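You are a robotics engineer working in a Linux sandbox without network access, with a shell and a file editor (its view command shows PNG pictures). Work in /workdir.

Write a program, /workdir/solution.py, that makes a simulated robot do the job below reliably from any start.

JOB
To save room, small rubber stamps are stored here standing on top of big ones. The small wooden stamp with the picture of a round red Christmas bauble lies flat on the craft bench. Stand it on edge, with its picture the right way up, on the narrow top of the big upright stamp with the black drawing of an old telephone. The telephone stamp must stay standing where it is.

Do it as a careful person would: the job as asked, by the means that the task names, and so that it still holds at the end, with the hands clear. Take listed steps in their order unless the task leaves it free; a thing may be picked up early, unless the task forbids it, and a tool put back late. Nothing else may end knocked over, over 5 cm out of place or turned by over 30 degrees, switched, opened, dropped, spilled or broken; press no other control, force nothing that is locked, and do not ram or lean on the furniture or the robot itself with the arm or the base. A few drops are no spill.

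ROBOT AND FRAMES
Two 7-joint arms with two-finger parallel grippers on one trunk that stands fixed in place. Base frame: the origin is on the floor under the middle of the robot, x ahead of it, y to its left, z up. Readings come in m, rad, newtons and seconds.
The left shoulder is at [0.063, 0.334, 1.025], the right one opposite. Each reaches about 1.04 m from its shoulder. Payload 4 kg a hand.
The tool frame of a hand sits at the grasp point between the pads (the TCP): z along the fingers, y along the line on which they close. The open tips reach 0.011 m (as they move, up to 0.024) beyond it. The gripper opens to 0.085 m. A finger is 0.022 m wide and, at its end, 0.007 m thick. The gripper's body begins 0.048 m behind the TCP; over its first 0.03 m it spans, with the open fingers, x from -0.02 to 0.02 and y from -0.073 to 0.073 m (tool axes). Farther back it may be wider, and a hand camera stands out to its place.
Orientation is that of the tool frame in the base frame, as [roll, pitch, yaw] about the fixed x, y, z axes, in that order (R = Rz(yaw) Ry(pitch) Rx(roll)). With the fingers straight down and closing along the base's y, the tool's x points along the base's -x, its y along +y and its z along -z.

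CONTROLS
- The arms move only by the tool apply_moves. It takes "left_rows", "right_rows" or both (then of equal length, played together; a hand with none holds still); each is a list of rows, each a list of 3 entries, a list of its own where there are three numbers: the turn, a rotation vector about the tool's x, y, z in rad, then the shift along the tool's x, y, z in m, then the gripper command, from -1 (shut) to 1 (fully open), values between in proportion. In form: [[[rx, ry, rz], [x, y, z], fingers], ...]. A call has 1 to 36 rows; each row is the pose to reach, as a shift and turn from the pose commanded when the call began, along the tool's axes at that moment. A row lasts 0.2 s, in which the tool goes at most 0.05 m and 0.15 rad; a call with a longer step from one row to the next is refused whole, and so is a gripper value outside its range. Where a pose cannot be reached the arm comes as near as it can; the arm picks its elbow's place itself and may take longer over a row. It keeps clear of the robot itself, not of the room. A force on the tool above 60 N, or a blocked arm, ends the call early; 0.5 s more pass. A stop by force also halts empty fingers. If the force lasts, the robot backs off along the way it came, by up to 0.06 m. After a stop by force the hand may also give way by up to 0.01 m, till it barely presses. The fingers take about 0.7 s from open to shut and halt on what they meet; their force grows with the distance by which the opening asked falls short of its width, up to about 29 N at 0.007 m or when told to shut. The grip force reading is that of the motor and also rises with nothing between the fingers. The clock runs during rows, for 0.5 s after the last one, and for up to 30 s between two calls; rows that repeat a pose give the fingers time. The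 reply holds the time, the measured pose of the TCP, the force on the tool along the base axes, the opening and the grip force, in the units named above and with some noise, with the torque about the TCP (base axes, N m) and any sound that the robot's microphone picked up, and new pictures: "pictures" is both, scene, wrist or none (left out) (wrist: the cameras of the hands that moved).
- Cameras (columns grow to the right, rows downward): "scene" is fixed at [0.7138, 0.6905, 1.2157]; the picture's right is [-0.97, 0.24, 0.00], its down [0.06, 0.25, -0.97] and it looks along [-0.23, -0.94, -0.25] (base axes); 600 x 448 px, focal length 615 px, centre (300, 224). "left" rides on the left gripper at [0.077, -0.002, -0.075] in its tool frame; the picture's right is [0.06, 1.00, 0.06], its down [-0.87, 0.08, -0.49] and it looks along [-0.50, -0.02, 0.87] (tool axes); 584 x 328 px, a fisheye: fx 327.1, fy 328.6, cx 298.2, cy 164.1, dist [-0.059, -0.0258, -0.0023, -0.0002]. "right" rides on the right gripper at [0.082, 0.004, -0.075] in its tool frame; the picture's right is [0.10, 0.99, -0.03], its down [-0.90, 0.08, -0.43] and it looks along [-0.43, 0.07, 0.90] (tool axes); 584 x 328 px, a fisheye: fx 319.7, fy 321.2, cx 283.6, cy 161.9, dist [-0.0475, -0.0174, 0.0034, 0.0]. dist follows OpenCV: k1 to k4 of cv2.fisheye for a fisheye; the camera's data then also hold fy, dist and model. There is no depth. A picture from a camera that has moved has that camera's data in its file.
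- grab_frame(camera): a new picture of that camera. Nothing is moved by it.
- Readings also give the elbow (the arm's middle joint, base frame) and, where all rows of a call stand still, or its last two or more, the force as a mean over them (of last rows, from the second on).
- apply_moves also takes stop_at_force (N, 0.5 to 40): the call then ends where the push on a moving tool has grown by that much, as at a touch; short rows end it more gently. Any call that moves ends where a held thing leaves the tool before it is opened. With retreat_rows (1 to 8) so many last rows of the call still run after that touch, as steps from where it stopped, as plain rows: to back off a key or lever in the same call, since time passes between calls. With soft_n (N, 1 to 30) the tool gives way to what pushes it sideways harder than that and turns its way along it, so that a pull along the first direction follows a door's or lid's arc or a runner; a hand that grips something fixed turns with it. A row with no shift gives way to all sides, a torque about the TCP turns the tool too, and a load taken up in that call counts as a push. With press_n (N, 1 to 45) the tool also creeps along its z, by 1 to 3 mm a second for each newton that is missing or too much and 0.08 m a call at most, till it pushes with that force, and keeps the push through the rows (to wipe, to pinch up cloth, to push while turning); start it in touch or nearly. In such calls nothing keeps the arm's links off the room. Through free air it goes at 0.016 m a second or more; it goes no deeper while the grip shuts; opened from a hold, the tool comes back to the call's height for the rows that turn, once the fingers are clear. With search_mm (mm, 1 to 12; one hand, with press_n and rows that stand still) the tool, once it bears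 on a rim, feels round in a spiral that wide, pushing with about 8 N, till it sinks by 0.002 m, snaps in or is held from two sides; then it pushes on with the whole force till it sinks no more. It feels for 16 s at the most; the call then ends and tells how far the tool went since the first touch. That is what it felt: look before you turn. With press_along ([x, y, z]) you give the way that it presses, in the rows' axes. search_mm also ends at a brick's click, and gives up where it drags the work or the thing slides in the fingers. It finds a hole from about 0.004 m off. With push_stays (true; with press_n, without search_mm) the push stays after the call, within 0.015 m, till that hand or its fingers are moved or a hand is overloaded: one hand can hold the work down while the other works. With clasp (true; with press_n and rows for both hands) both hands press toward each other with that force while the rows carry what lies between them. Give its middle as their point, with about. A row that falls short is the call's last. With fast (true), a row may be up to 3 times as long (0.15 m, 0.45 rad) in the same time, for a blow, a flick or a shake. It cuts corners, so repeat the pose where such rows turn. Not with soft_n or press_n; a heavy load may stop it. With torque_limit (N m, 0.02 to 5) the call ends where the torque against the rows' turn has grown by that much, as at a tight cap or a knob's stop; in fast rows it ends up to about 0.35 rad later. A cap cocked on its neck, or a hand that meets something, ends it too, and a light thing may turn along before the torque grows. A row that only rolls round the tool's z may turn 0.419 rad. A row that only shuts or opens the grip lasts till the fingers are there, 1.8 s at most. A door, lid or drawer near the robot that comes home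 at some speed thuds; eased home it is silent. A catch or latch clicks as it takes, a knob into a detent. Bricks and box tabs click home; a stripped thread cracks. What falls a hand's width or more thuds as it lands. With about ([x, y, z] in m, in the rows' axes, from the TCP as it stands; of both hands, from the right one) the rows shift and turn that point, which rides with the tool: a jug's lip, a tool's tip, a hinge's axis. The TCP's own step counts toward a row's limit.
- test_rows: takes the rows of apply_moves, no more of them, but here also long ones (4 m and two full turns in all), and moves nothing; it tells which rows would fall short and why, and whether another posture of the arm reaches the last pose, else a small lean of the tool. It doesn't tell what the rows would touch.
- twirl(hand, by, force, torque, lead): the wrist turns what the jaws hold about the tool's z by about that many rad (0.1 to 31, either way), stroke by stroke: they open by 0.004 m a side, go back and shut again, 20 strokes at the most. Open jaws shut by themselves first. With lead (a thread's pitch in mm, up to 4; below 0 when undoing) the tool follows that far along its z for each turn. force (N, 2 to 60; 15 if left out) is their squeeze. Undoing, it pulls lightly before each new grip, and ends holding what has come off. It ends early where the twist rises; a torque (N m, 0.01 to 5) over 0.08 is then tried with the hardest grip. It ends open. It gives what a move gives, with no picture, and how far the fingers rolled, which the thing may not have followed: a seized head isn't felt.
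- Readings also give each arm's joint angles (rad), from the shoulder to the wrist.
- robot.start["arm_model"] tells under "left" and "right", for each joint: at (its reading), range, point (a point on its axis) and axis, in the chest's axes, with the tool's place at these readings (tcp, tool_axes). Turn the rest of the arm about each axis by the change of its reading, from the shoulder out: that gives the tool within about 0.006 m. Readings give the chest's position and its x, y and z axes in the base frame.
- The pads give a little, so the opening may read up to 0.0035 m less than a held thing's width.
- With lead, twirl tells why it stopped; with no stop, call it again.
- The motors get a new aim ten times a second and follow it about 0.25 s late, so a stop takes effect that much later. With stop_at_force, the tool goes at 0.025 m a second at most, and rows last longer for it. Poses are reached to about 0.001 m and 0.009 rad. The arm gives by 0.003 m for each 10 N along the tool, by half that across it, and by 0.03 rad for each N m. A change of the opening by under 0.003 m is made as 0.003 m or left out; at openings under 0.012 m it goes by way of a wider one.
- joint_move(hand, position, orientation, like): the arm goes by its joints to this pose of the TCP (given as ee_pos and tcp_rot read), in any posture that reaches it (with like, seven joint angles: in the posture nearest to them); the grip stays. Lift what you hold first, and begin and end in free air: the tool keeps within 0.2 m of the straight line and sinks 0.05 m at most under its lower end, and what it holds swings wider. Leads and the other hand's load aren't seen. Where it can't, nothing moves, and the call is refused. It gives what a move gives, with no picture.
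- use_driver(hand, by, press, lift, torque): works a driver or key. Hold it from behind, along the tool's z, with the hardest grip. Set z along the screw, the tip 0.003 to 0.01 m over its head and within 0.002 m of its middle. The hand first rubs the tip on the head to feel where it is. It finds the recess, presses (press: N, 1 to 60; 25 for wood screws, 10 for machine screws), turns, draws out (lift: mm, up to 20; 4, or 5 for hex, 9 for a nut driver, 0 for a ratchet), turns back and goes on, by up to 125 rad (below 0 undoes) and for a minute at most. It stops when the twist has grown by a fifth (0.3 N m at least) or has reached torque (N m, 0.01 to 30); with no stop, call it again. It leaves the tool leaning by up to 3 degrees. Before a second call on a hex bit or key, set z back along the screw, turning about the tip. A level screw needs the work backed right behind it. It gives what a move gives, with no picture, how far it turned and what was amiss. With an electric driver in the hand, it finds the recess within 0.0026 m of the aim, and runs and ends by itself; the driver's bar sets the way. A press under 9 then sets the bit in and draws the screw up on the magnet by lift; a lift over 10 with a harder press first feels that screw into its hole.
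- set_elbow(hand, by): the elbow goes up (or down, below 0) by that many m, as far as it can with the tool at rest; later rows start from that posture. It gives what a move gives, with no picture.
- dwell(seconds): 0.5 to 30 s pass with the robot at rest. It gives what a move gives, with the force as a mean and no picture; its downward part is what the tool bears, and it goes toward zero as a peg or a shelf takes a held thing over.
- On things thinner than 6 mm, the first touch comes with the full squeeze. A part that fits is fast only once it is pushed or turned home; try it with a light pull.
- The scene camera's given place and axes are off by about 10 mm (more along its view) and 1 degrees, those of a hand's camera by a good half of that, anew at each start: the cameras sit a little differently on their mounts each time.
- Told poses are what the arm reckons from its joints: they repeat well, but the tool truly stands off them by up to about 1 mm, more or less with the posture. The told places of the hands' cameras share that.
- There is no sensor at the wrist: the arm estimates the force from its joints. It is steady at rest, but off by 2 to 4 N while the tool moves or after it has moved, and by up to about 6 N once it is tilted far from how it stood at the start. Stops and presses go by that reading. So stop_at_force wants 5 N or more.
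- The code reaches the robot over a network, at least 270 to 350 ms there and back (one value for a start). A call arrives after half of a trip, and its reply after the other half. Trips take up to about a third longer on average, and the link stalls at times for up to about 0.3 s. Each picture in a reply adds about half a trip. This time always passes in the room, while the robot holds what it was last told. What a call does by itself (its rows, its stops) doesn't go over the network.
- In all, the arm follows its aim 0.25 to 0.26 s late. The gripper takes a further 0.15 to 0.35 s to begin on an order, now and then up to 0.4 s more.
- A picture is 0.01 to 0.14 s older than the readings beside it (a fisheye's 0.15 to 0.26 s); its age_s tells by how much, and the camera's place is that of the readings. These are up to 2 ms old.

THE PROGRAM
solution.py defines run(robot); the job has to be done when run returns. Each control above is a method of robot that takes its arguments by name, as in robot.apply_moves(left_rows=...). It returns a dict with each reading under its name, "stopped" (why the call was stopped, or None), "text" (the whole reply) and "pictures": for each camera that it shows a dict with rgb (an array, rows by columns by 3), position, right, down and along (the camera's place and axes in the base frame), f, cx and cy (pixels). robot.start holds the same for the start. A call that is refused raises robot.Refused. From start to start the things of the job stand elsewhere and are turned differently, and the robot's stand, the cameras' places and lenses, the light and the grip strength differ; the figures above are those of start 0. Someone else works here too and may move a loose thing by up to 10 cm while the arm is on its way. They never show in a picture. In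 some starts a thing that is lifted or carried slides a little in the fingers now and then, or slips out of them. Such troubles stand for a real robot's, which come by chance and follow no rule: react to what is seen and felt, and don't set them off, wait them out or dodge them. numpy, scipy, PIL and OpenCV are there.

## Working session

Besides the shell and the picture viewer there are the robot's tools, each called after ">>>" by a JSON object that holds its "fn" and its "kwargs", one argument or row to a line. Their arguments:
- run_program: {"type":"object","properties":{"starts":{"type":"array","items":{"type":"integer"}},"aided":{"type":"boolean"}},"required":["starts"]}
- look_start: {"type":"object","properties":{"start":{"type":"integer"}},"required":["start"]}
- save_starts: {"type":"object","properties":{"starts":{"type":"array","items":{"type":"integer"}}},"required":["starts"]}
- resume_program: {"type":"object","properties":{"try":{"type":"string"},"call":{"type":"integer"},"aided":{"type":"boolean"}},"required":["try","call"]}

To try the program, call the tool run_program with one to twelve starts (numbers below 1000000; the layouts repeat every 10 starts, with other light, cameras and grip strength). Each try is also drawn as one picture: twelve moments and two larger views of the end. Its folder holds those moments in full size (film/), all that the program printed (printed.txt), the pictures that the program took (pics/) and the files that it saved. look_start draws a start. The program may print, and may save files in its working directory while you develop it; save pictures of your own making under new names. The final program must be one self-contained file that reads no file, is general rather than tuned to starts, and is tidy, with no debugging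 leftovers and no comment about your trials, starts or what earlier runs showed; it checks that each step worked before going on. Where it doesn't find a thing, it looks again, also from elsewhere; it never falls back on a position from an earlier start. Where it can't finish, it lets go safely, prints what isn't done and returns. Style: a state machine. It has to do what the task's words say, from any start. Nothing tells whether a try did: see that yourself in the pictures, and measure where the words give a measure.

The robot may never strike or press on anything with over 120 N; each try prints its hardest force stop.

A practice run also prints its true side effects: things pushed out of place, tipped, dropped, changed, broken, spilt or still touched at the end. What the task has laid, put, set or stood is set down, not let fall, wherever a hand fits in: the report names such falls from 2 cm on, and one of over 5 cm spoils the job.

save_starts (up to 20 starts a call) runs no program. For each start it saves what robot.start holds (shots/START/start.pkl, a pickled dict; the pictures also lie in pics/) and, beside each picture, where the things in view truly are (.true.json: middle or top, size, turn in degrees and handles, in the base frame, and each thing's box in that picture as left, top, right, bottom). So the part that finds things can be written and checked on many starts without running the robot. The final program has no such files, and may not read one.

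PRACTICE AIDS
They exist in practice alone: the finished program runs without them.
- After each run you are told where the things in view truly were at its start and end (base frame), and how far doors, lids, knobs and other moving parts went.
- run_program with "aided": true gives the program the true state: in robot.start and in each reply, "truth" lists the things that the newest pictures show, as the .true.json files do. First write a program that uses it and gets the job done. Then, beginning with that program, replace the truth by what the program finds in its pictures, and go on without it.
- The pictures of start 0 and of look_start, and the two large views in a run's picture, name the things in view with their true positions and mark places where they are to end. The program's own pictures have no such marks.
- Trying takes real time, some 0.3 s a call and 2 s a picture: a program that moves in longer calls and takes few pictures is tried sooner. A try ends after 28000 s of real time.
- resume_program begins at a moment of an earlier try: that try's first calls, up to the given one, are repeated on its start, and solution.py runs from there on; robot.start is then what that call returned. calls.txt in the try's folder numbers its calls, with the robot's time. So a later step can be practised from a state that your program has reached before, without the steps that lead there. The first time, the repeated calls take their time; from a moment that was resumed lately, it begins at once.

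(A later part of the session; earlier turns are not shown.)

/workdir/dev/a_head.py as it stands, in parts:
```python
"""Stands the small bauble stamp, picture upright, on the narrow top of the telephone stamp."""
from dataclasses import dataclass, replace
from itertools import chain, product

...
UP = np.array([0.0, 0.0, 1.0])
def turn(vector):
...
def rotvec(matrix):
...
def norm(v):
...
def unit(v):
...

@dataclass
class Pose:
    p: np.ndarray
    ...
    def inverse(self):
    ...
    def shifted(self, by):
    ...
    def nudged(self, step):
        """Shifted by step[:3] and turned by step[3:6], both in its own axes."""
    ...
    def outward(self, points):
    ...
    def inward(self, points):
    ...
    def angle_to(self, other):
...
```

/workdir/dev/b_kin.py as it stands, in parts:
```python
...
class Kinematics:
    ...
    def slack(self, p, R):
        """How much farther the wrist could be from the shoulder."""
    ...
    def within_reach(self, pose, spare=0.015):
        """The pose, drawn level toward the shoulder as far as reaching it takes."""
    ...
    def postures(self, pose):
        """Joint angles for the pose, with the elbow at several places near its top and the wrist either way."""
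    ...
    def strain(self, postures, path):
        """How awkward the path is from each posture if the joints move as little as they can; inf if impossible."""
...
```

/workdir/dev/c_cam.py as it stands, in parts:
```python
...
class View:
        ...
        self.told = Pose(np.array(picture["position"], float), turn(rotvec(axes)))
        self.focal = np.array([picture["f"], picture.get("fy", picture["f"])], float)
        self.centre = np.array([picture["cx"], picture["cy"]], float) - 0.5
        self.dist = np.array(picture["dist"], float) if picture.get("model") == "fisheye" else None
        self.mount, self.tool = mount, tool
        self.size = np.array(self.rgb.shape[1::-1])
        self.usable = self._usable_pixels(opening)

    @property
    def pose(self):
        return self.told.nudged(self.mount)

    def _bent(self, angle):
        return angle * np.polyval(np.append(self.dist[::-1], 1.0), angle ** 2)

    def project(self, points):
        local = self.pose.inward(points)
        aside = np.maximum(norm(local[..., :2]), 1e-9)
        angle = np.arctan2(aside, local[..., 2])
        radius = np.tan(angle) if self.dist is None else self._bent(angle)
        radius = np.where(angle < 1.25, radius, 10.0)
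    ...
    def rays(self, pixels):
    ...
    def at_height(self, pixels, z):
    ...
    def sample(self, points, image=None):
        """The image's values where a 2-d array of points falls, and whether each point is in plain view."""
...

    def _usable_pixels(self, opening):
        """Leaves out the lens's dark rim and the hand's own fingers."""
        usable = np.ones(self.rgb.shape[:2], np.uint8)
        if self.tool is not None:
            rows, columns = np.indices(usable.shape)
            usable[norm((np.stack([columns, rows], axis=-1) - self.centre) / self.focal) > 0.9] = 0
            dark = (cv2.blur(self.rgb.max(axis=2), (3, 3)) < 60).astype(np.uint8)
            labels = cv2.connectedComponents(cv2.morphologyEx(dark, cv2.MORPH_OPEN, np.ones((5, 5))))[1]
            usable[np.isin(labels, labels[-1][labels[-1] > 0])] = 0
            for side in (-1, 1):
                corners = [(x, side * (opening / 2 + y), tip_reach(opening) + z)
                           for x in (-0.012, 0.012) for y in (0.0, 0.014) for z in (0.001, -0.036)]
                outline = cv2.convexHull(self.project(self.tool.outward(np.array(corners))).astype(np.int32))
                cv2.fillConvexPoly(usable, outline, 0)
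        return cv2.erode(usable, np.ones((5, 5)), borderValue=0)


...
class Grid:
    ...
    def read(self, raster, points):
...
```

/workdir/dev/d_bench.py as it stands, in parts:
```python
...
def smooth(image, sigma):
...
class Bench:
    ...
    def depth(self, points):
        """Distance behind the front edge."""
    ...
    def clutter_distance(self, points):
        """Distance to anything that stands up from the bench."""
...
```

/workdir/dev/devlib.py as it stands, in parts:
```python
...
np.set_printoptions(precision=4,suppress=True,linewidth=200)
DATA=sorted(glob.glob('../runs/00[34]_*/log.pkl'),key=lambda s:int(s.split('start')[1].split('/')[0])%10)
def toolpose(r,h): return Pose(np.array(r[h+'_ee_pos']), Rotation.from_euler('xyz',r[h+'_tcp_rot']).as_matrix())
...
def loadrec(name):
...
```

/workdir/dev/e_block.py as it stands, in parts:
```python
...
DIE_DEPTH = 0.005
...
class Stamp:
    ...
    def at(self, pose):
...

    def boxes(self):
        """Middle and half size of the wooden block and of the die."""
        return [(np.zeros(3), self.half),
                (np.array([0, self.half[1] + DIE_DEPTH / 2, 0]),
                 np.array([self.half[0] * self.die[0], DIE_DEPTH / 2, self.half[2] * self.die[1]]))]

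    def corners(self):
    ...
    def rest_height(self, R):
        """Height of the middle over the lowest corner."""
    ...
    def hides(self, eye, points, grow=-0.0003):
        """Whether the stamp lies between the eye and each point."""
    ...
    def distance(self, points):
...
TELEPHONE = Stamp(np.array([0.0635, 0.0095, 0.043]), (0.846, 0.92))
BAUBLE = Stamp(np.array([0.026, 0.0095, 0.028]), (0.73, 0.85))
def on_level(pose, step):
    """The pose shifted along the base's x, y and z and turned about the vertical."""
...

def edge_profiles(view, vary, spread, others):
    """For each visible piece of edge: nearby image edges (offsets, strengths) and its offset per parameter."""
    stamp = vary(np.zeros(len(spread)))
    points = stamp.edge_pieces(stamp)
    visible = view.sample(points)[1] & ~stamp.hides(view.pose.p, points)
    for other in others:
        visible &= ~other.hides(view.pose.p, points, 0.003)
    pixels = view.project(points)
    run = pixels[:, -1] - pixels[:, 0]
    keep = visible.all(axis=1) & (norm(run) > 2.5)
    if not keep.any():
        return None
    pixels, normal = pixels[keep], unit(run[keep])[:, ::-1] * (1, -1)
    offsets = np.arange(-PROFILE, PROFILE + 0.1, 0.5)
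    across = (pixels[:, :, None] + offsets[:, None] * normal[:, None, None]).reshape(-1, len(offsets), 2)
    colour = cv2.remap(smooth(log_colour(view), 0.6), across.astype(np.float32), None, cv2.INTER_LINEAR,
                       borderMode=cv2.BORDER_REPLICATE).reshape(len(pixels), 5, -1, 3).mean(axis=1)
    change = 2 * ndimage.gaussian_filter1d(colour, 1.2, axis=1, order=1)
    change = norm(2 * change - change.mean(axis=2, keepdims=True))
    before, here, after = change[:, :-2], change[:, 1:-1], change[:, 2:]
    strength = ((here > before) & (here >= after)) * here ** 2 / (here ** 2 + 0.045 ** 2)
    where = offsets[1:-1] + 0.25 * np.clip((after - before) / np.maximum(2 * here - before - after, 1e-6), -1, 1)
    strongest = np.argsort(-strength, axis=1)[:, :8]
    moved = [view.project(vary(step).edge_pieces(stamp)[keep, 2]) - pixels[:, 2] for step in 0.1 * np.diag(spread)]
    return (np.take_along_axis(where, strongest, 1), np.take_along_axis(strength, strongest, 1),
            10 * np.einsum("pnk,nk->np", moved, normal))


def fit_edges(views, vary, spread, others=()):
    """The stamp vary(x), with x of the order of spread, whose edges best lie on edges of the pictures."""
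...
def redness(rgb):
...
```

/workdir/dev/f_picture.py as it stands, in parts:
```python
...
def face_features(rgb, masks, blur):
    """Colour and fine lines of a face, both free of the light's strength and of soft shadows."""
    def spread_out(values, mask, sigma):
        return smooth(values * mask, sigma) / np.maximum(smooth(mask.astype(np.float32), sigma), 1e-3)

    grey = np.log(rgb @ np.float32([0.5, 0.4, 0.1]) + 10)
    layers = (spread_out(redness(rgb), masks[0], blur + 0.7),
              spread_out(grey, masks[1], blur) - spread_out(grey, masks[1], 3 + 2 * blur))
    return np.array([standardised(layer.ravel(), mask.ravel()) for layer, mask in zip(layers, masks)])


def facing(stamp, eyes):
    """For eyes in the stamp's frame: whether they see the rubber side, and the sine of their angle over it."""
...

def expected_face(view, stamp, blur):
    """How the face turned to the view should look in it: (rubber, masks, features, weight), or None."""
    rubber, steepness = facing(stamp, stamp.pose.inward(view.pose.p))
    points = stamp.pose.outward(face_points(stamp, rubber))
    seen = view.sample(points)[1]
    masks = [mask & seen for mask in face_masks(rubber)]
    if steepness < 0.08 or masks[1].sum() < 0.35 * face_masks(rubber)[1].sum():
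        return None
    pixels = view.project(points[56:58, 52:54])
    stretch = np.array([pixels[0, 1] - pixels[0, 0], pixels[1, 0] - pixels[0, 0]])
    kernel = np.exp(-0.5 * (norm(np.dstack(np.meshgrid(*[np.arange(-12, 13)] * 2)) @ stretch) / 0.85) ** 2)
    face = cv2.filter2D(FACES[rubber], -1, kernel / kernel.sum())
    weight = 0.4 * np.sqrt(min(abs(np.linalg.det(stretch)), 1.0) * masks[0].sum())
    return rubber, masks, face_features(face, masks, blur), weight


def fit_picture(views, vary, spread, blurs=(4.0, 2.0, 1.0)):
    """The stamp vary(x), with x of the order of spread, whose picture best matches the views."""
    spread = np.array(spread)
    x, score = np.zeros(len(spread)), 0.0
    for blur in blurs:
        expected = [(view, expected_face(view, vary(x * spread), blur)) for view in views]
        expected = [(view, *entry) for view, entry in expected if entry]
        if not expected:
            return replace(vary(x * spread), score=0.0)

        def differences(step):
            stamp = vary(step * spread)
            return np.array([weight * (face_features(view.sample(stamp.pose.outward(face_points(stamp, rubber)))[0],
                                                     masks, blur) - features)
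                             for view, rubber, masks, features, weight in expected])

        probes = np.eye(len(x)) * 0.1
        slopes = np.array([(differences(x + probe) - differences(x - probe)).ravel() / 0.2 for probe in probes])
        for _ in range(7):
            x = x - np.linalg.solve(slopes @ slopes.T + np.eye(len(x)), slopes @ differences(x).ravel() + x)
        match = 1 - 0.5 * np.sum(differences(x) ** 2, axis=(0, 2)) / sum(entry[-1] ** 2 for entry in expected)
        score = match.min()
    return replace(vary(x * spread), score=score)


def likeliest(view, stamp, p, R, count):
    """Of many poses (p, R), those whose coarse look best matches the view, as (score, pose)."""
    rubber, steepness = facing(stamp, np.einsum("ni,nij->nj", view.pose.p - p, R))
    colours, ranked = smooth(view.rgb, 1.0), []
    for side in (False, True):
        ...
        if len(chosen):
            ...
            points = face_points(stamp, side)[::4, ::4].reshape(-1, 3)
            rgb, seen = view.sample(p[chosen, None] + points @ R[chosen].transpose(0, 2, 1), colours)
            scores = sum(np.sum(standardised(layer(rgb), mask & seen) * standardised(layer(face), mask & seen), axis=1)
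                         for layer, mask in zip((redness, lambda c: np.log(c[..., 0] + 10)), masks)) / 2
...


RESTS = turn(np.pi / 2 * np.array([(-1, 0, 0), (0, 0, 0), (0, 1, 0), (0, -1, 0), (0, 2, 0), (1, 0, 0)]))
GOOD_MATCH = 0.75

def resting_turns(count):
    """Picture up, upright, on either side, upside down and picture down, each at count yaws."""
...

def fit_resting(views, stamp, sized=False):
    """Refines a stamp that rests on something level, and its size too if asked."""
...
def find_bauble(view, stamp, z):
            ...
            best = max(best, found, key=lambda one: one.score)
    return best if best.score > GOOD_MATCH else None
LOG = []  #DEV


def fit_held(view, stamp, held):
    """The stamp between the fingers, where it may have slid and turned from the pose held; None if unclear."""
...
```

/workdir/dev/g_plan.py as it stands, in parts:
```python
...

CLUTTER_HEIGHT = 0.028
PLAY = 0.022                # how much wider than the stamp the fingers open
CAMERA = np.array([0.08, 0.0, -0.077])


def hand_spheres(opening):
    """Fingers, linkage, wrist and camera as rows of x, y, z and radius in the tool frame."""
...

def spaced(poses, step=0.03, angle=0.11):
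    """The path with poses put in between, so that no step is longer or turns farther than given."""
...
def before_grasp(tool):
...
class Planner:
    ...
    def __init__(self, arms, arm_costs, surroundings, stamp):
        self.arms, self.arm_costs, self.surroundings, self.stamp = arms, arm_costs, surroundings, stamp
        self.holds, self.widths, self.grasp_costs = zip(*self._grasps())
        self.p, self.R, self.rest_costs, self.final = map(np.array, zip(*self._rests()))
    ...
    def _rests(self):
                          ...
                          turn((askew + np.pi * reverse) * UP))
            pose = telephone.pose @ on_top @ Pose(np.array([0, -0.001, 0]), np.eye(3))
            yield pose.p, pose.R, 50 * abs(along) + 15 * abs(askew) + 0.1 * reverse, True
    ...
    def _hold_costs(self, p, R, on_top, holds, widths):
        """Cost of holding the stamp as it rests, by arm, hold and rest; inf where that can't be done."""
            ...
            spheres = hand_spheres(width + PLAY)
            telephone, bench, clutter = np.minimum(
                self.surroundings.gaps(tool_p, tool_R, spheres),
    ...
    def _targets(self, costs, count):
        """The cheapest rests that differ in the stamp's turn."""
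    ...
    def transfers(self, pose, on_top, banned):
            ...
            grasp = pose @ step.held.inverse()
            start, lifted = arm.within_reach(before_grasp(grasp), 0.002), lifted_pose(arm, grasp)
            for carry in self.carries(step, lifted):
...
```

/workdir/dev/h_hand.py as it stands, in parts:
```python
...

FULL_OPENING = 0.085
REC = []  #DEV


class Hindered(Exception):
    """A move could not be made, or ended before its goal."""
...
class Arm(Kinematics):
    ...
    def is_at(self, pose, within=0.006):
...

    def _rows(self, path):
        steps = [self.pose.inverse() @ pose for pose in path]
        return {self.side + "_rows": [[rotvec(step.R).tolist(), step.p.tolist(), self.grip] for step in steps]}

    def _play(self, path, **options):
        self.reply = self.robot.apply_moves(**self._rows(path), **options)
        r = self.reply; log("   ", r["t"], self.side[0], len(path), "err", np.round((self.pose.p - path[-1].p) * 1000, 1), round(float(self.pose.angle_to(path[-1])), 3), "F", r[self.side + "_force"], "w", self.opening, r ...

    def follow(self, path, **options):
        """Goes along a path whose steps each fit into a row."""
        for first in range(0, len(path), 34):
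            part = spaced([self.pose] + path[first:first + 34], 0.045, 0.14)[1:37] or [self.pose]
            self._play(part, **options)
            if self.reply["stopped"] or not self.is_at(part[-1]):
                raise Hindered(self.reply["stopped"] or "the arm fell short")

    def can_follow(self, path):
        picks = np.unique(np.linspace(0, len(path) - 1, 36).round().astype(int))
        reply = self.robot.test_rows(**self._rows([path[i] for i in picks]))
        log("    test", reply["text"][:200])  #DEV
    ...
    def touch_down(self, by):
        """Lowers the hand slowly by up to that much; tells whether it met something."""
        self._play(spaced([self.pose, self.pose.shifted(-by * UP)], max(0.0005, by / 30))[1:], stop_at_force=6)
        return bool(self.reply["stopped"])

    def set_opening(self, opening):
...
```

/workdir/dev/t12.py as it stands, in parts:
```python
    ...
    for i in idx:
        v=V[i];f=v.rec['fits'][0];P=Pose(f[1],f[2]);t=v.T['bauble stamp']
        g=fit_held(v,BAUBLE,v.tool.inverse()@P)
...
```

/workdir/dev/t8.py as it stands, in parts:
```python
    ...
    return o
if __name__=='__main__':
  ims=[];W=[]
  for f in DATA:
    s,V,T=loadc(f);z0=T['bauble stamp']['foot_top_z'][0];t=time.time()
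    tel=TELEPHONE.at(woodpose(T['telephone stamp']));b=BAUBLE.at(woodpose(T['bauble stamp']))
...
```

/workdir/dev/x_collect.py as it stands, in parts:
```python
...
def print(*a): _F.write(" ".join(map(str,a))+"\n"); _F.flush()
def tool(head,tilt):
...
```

```bash
cd /workdir/dev && python3 - <<'EOF'
s=open('f_picture.py').read()
s=s.replace('[0.5, 0.4, 0.1]','[0.75, 0.25, 0.0]')
s=s.replace('''    layers = (spread_out(redness(rgb), masks[0], blur + 0.7),
              spread_out(grey, masks[1], blur) - spread_out(grey, masks[1], 3 + 2 * blur))
''','''    lines = spread_out(grey, masks[1], blur) - spread_out(grey, masks[1], 2 * blur)
    contrast = spread_out(lines ** 2, masks[1], 6 + 2 * blur)
    layers = spread_out(redness(rgb), masks[0], blur + 0.7), lines / np.sqrt(contrast + contrast.mean() + 1e-9)
''')
s=s.replace('def expected_face(view, stamp, blur):','def expected_face(view, stamp, others, blur):')
s=s.replace('''    seen = view.sample(points)[1]
    masks = [mask & seen''','''    seen = in_sight(view, points, others)
    masks = [mask & seen''')
s=s.replace('def fit_picture(views, vary, spread, blurs=(4.0, 2.0, 1.0)):','def fit_picture(views, vary, spread, others=()):')
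s=s.replace('for blur in blurs:','for blur in (4.0, 2.0, 1.0):')
s=s.replace('expected_face(view, vary(x * spread), blur)','expected_face(view, vary(x * spread), others, blur)')
s=s.replace('def likeliest(view, stamp, p, R, count):','def likeliest(view, stamp, p, R, count, others=()):')
s=s.replace('''            rgb, seen = view.sample(p[chosen, None] + points @ R[chosen].transpose(0, 2, 1), colours)
''','''            points = p[chosen, None] + points @ R[chosen].transpose(0, 2, 1)
            rgb, seen = view.sample(points, colours)[0], in_sight(view, points, others)
''')
a=s.index('def fit_resting');b=s.index('def fit_held')
s=s[:a]+'''def fit_resting(views, stamp, telephone):
    """Refines the place and yaw of the small stamp as it rests."""
    return fit_picture(views, lambda x: stamp.at(on_level(stamp.pose, x)), [0.004, 0.004, 0.003, 0.15], [telephone])


def fit_loose(views, stamp, telephone, size_too=False):
    """Refines the whole pose of the small stamp, which may lean on something."""
    def vary(x):
        return replace(stamp, half=stamp.half * (1 + x[6] if size_too else 1), pose=stamp.pose.nudged(x))

    found = fit_picture(views, vary, [0.004] * 3 + [0.15] * 3 + [0.02] * size_too, [telephone])
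    axis = found.pose.R[:, np.abs(found.pose.R[2]).argmax()]
    lean = np.cross(axis * np.sign(axis[2]), UP)
    if norm(lean) > 0.1:
        return found
    return fit_resting(views, found.at(Pose(found.pose.p, turn(lean) @ found.pose.R)), telephone)


def red_patches(view, telephone):
    """The middles of red patches in the picture; beside the telephone stamp, also with that stamp left out."""
    red = smooth(redness(view.rgb), 1.0)
    red = ((red > np.median(red[view.usable > 0]) + 0.22) & (view.usable > 0)).astype(np.uint8)
    red = cv2.morphologyEx(red, cv2.MORPH_CLOSE, np.ones((3, 3)))
    found = []
    for mask in (red, red & ~view.outline(telephone.pose.outward(1.03 * telephone.corners()))):
        _, _, stats, middles = cv2.connectedComponentsWithStats(mask)
        found += [m for m in middles[1:][stats[1:, cv2.CC_STAT_AREA] > 60] if all(norm(m - n) > 2 for n in found)]
    return found


def find_bauble(view, stamp, telephone, z):
    """The small stamp on any of its faces, on the bench at height z or on the telephone stamp; or None."""
    R, guesses = resting_turns(36), []
    heights = np.array([stamp.rest_height(one) for one in R])
    anchors = np.array([(0, -stamp.half[1], -0.004), (0, stamp.half[1] + DIE_DEPTH, 0)])
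    for middle, level in product(red_patches(view, telephone), (z, telephone.top[2])):
        offsets = np.einsum("nij,nj->ni", R, anchors[(R[:, :, 1] @ view.rays(middle) < 0).astype(int)])
        p = view.at_height(middle, (level + heights + offsets[:, 2])[:, None]) - offsets
        if level == z or telephone.distance(p).min() < 0.03:
            guesses += likeliest(view, stamp, p, R, 5, [telephone])
    best = replace(stamp, score=0.0)
    for score, pose in sorted(guesses, key=lambda entry: -entry[0])[:10]:
        if score > 0.4 and best.score < 0.9:
            found = fit_resting([view], stamp.at(pose), telephone)
            LOG.append((round(score, 2), round(float(found.score), 2), found.pose))  #DEV
            if 0.3 < found.score < 0.9:
                loose = fit_loose([view], found, telephone)
                found = loose if loose.score > found.score + 0.05 else found
                LOG.append((-1, round(float(loose.score), 2), loose.pose))  #DEV
            best = max(best, found, key=lambda one: one.score)
    return best if best.score > GOOD_MATCH else None
LOG = []  #DEV


'''+s[b:]
s=s.replace('''        return best
    best = fit_edges(''','''        return best
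    if facing(stamp, (view.tool @ held).inward(view.pose.p))[1] > 0.35:
        return None
    best = fit_edges(''')
open('f_picture.py','w').write(s)

s=open('e_block.py').read()
s=s.replace('''    def boxes(self):''','''    @property
    def top(self):
        return self.pose.outward(self.half[2] * UP)

    def boxes(self):''')
s=s.replace('''    visible = view.sample(points)[1] & ~stamp.hides(view.pose.p, points)
    for other in others:
        visible &= ~other.hides(view.pose.p, points, 0.003)
''','''    visible = in_sight(view, points, others) & ~stamp.hides(view.pose.p, points)
''')
s=s.replace('''def edge_profiles(''','''def in_sight(view, points, others):
    """Which points the view shows past the other stamps."""
    seen = view.sample(points)[1]
    for other in others:
        seen &= ~other.hides(view.pose.p, points, 0.002)
    return seen


def edge_profiles(''')
open('e_block.py','w').write(s)

s=open('c_cam.py').read()
s=s.replace('''                outline = cv2.convexHull(self.project(self.tool.outward(np.array(corners))).astype(np.int32))
                cv2.fillConvexPoly(usable, outline, 0)
''','''                usable[self.outline(self.tool.outward(np.array(corners)))] = 0
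''')
s=s.replace('''    def _usable_pixels(''','''    def outline(self, corners):
        """The pixels covered by the convex body with these corners."""
        hull = cv2.convexHull(self.project(corners).astype(np.int32))
        return cv2.fillConvexPoly(np.zeros(self.rgb.shape[:2], np.uint8), hull, 1) > 0

    def _usable_pixels(''')
open('c_cam.py','w').write(s)
EOF
cat > t13.py <<'EOF'
from devlib import *
from f_picture import *
import os
def teleph(V):
    f=[f for v in V for f in v.rec.get('fits',[]) if f[0][0]=='t'][0]; return replace(TELEPHONE,half=f[3],pose=Pose(f[1],f[2]))
if __name__=='__main__':
  for d in sorted(glob.glob('../runs/'+sys.argv[1])):
    s,V=loadrec(os.path.basename(d));tel=teleph(V);z=[v.T['telephone stamp']['foot_top_z'][0] for v in V if 'telephone stamp' in v.T][0]
    for i in eval(sys.argv[2]):
        v=V[i];LOG.clear();t0=time.time();g=find_bauble(v,BAUBLE,tel,z);t=v.T.get('bauble stamp')
        wrong=max([l[1] for l in LOG if not t or norm(l[2].p-t['centre'])>.04],default=0)
        print(d[-7:],i,'%.1fs'%(time.time()-t0),bool(t),g and (round(float(g.score),2),t and np.round((g.pose.outward(np.array([0,.0025,0]))-t['centre'])*1000,1).tolist()),'wrong',wrong,[l[1] for l in LOG][:8] if len(sys.argv)>3 else '')
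EOF
python3 t13.py '006_start14' 'range(16,25)' 1;python3 t13.py '006_start14' 'range(46,54)' 1; python3 t13.py '006_start1[0159]' 'range(6)'
```

```text
start14 16 0.5s True None wrong 0 [0.13, -0.02]
start14 17 0.2s True None wrong 0 []
start14 18 0.5s True None wrong 0.0 [0.2, 0.14, 0.0]
start14 19 2.1s True (0.87, [-2.5, -3.5, 1.1]) wrong 0.21 [0.87, 0.87, 0.15, 0.21, 0.13, 0.08, 0.1, 0.19]
start14 20 2.0s True (0.84, [-2.6, -1.3, 1.3]) wrong 0.17 [0.84, 0.84, 0.09, 0.17, 0.05, -0.05, 0.01, 0.08]
start14 21 2.0s True (0.86, [-0.8, -3.3, 1.2]) wrong 0.33 [0.86, 0.86, 0.33, 0.35, 0.29, 0.27, 0.26, 0.29]
start14 22 2.1s True (0.85, [-0.8, -3.3, 1.2]) wrong 0.32 [0.85, 0.85, 0.33, 0.36, 0.28, 0.26, 0.28, 0.28]
start14 23 2.0s True (0.85, [-2.4, -1.3, 0.7]) wrong 0.17 [0.85, 0.85, 0.17, 0.09, 0.03, 0.07, 0.04, 0.14]
start14 24 1.7s True (0.86, [-0.7, -3.0, 1.3]) wrong 0.29 [0.86, 0.86, 0.36, 0.36, 0.29, 0.28, 0.29, 0.29]
start14 46 1.4s True (0.85, [-0.7, -3.0, 1.1]) wrong 0.28 [0.85, 0.85, 0.32, 0.34, 0.28, 0.28, 0.26]
start14 47 1.0s True None wrong 0.3 [0.35, 0.42, 0.19, 0.3, 0.29, -0.07]
start14 48 1.9s True (0.86, [-0.9, -1.9, 0.9]) wrong 0.08 [0.86, 0.86, 0.33, 0.38, 0.35, 0.48, 0.03, 0.02]
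start14 49 2.4s True (0.82, [-2.7, -1.0, 0.9]) wrong 0.59 [0.4, 0.44, 0.41, 0.49, 0.54, 0.59, 0.18, 0.32]
start14 50 0.1s True None wrong 0 []
start14 51 1.3s True (0.82, [-0.4, -3.7, 1.7]) wrong 0 [0.82, 0.82, 0.34, 0.47, 0.36, 0.41, -0.07]
start14 52 1.3s True (0.8, [0.6, 6.2, 12.1]) wrong 0.36 [0.46, 0.8, 0.17, 0.26, 0.31, 0.36, 0.29, 0.21]
start14 53 1.2s True (0.85, [-1.2, -2.4, 1.3]) wrong 0.09 [0.85, 0.85, -0.03, 0.09, 0.4, 0.4]
start10 0 1.7s True (0.9, [1.1, 0.7, -2.7]) wrong 0 
start10 1 0.2s True (0.92, [0.5, -0.5, -2.5]) wrong 0 
start10 2 0.3s True (0.95, [0.7, -0.3, -1.9]) wrong 0 
start10 3 0.4s True None wrong 0.19 
start10 4 0.3s True (0.95, [0.6, -1.2, -1.7]) wrong 0 
start10 5 0.5s True (0.93, [1.8, -1.9, -2.2]) wrong 0 
start11 0 2.7s True (0.88, [0.2, 1.1, -3.4]) wrong 0.3 
start11 1 2.9s True (0.86, [-0.9, 0.3, -5.2]) wrong 0.16 
start11 2 0.1s True None wrong 0 
start11 3 0.1s True None wrong 0 
start11 4 0.9s True None wrong 0.34 
start11 5 2.4s True (0.85, [1.2, -1.5, -3.3]) wrong 0.2 
start15 0 1.7s True (0.88, [1.5, 0.5, -3.7]) wrong 0 
start15 1 2.0s True (0.89, [0.1, -1.6, -3.5]) wrong 0 
start15 2 1.5s True None wrong 0.19 
start15 3 0.9s True None wrong 0.04 
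start15 4 2.1s True (0.9, [3.0, -16.4, 10.2]) wrong 0 
start15 5 2.5s True (0.89, [0.4, -4.6, -0.9]) wrong 0.16 
start19 0 3.1s True (0.87, [2.7, -0.5, -2.9]) wrong 0.32 
start19 1 0.3s True (0.92, [1.5, -2.9, -3.8]) wrong 0 
start19 2 0.1s True None wrong 0 
start19 3 0.9s True None wrong 0.08 
start19 4 0.3s True (0.92, [1.1, -3.3, -1.6]) wrong 0 
start19 5 0.8s True (0.91, [2.3, -4.0, -2.5]) wrong 0 
```

```bash
cd /workdir/dev && python3 - <<'EOF'
s=open('f_picture.py').read()
s=s.replace('GOOD_MATCH = 0.75','GOOD_MATCH = 0.68').replace('best.score < 0.9:','best.score < 0.83:').replace('0.3 < found.score < 0.9:','0.3 < found.score < 0.83:')
open('f_picture.py','w').write(s)

s=open('g_plan.py').read()
a=s.index('@dataclass\nclass Surroundings');b=s.index('@dataclass\nclass Transfer')
s=s[:a]+'''def lifted(arm, tool, by=LIFT):
    return arm.within_reach(tool.shifted(by * UP), 0.002)


@dataclass
class Surroundings:
    """What the hand keeps clear of; small is the small stamp, or the place where it would be most in the way."""
    bench: Bench = None
    telephone: Stamp = None
    small: Stamp = None

    def gaps(self, p, R, spheres):
        """For tool poses (p, R): the hand's distance to the telephone stamp, the bench, clutter and the small stamp."""
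        middles, radii = p[:, None] + spheres[:, :3] @ R.transpose(0, 2, 1), spheres[:, 3]
        gaps = np.ones((4,) + middles.shape[:2])
        if self.telephone:
            gaps[0] = self.telephone.distance(middles) - radii
        if self.bench:
            height = middles[..., 2] - self.bench.z
            gaps[1] = np.where(radii > 0.015, height - radii, height - radii + 0.012)
            gaps[2] = np.hypot(self.bench.clutter_distance(middles), np.maximum(height - CLUTTER_HEIGHT, 0)) - radii
        if self.small:
            gaps[3] = self.small.distance(middles) - radii
        return gaps.min(axis=2)

    def gaps_along(self, path, spheres):
        return self.gaps(np.array([pose.p for pose in path]), np.array([pose.R for pose in path]), spheres)

    def is_clear(self, path, spheres):
        """Whether the path keeps its distance from everything, or at least as much of it as its ends do."""
        gaps = self.gaps_along(path, spheres)
        return np.all(gaps.min(axis=1) > np.minimum(SAFE_GAPS, gaps[:, [0, -1]].min(axis=1) - 0.003))

    def routes(self, arm, a, b, spheres=OPEN_HAND):
        """Clear paths from a to b, rolling the hand the short way and, if that is long too, the other way."""
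        axis = np.cross(a.R[:, 2], b.R[:, 2])
        swing = unit(axis) * np.arctan2(norm(axis), a.R[:, 2] @ b.R[:, 2])
        short = rotvec((turn(swing) @ a.R).T @ b.R)[2]
        for roll in [short] + [short - 2 * np.pi * np.sign(short)] * int(abs(short) > 1.8):
            t = np.linspace(0, 1, 3 + int(max(norm(b.p - a.p) / 0.025, np.hypot(roll, norm(swing)) / 0.1)))
            R = turn(np.outer(t, swing)) @ a.R @ turn(np.outer(t * roll, UP))
            for rise, ramp in ((0, 0.7), (0, 0.3), (0, 0), (0.04, 0.2), (0.07, 0), (0.12, 0), (0.17, 0)):
                p, top = a.p + np.outer(t, b.p - a.p), max(a.p[2], b.p[2]) + rise
                p[:, 2] = top
                if ramp:
                    p[:, 2] = np.minimum(np.interp(t, (0, ramp), (a.p[2], top)),
                                         np.interp(1 - t, (0, ramp), (b.p[2], top)))
                path = spaced([a] + [arm.within_reach(Pose(*pose), 0.004) for pose in zip(p, R)] + [b])
                if self.is_clear(path, spheres):
                    yield path
                    break

    def carries(self, arm, step, tool):
        """Paths that bring the held stamp from the tool's pose to just over its target, never beyond the bench."""
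        place = step.target @ step.held.inverse()
        telephone, bench = self.gaps_along([place], hand_spheres(step.width + PLAY))[:2, 0]
        if telephone < 0.002 or bench < 0.007 or arm.slack(place.p, place.R) < 0 or place.R[2, 2] > -0.12:
            return
        over = lifted(arm, place, 0.025 if step.final else LIFT)
        spheres = np.vstack([hand_spheres(step.width), (*step.held.p, 0.038)])
        for path in replace(self, small=None).routes(arm, tool, over, spheres):
            depths = self.bench.depth(np.array([pose.p for pose in path]))
            if depths.min() > min(0.03, depths[0] - 0.01, depths[-1] - 0.01):
                yield path


'''+s[b:]
s=s.replace('''CAMERA = np.array([0.08, 0.0, -0.077])
''','''LIFT = 0.04
SAFE_GAPS = (0.025, 0.015, 0.008, 0.018)
CAMERA = np.array([0.08, 0.0, -0.077])
''').replace('CLUTTER_HEIGHT = 0.028\n','CLUTTER_HEIGHT = 0.028\nFULL_OPENING = 0.085\n')
s=s.replace('''def spaced(''','''OPEN_HAND = hand_spheres(FULL_OPENING)


def spaced(''')
s=s.replace('''        self.arms, self.arm_costs, self.surroundings, self.stamp = arms, arm_costs, surroundings, stamp
''','''        self.arms, self.arm_costs, self.stamp = arms, arm_costs, stamp
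        self.surroundings = replace(surroundings, small=None)
''')
s=s.replace('pose = telephone.pose @ on_top @ Pose(np.array([0, -0.001, 0]), np.eye(3))','pose = telephone.pose @ on_top')
s=s.replace('telephone, bench, clutter = np.minimum(','telephone, bench, clutter, _ = np.minimum(')
a=s.index('            start, lifted = arm.within_reach')
s=s[:a]+'''            start = arm.within_reach(before_grasp(grasp), 0.002)
            for carry in self.surroundings.carries(arm, step, lifted(arm, grasp)):
                step.path = spaced([start, grasp] + carry)
                if arm.strain(arm.postures(start), step.path).min() < 0.3:
                    step.cost = cost  #DEV
                    yield step
                    break

    def set_downs(self, step):
        """Other places for a stamp that is already held, best first."""
        costs = self._hold_costs(self.p, self.R, self.final, [step.held], [step.width])
        costs = costs[list(self.arms).index(step.side), 0] + np.minimum(self.values, 50)
        return [replace(step, target=Pose(self.p[s], self.R[s]), final=self.final[s]) for s in self._targets(costs, 30)]
'''
open('g_plan.py','w').write(s)

s=open('h_hand.py').read()
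s=s.replace('FULL_OPENING = 0.085\nREC = []  #DEV\n\n\n','REC = []  #DEV\n')
a=s.index('    def _rows(');b=s.index('    def _play(')
s=s[:a]+'''    def _rows(self, path):
        """The path as rows, with turns that run on smoothly past half a circle."""
        rows, last = [], np.zeros(3)
        for step in (self.pose.inverse() @ pose for pose in path):
            short = rotvec(step.R)
            long = short - 2 * np.pi * unit(short)
            last = short if norm(short - last) <= norm(long - last) else long
            rows.append([last.tolist(), step.p.tolist(), self.grip])
        return {self.side + "_rows": rows}

'''+s[b:]
a=s.index('    def follow(');b=s.index('    def can_follow(')
s=s[:a]+'''    def follow(self, path, **options):
        """Goes along a path, in as many calls as it takes."""
        while path:
            path = spaced([self.pose] + path, 0.045, 0.12)[1:] or [self.pose]
            part = list(takewhile(lambda pose: self.pose.angle_to(pose) < 2.2, path[:36]))
            self._play(part, **options)
            if self.reply["stopped"] or not self.is_at(part[-1]):
                raise Hindered(self.reply["stopped"] or "the arm fell short")
            path = path[len(part):]

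'''+s[b:]
s=s.replace('''        return bool(self.reply["stopped"])
''','''        return bool(self.reply["stopped"]) or self.pose.p[2] > goal.p[2] + 0.003
''').replace('''        self._play(spaced([self.pose, self.pose.shifted(-by * UP)], max(0.0005, by / 30))[1:], stop_at_force=6)
''','''        goal = self.pose.shifted(-by * UP)
        self._play(spaced([self.pose, goal], max(0.0005, by / 35))[1:], stop_at_force=6)
''')
open('h_hand.py','w').write(s)
s=open('a_head.py').read()
s=s.replace('chain, product','chain, combinations, product, takewhile')
open('a_head.py','w').write(s)
EOF
cat t8.py
```

```text
from devlib import *
from g_plan import *
def desc(R): return ['up','upright','side','side','inverted','down'][int(np.argmax(RESTS[:,2]@R[2]))]
def tdesc(P):
    z=P.R[:,2];return f'({P.p[0]:.2f},{P.p[1]:.2f}) h{np.degrees(np.arctan2(z[1],z[0])):.0f} t{np.degrees(np.arccos(-z[2])):.0f} cam{"+" if P.R[2,0]>0 else "-"}'
def chain(PL,P,tel):
    o=[]
    for k in range(6):
        st=next(PL.transfers(P,False,set()),None)
        if st is None: o.append('NONE');break
        a,b=P@st.held.inverse(),st.target@st.held.inverse()
        o.append(f'{st.cost:.1f} {st.side[0]} {"XYZ"[st.grasp//72]} {tdesc(a)} -> {tdesc(b)} {desc(st.target.R)} s{PL.arms[st.side].slack(b.p,b.R)*1000:.0f}');P=st.target
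        if st.final: d=tel.pose.inverse()@P;o.append(f'{d.p[0]*1000:.0f} {np.degrees(rotvec(d.R)[2]):.0f}');break
    return o
if __name__=='__main__':
  ims=[];W=[]
  for f in DATA:
    s,V,T=loadc(f);z0=T['bauble stamp']['foot_top_z'][0];t=time.time()
    tel=TELEPHONE.at(woodpose(T['telephone stamp']));b=BAUBLE.at(woodpose(T['bauble stamp']))
    vs=V['right'][:8];B=Bench(vs,z0,[tel,b]);t1=time.time()
    a,m=map(np.array,zip(*[v.sample(B.grid.points(z0)) for v in vs]))
    im=(a*m[...,None]).sum(0)/(m.sum(0)[...,None]+1e-6);im[B.bare==0]*=(.5,.9,.6);im[B.level==0]*=(1,.3,2.5);ims.append(im[::-1,::-1])
    arms={h:Kinematics(s,h) for h in ('right','left')};W.append((arms,B,tel,b))
    PL=Planner(arms,{'right':0,'left':.3},Surroundings(B,tel),b);t2=time.time()
    o=chain(PL,b.pose,tel)
    print(f[12:19],'%.1f %.1f %.1f'%(t1-t,t2-t1,time.time()-t2),' | '.join(o))
  save('m1.png',ims,4,.6);pickle.dump(W,open('worlds.pkl','wb'))
```

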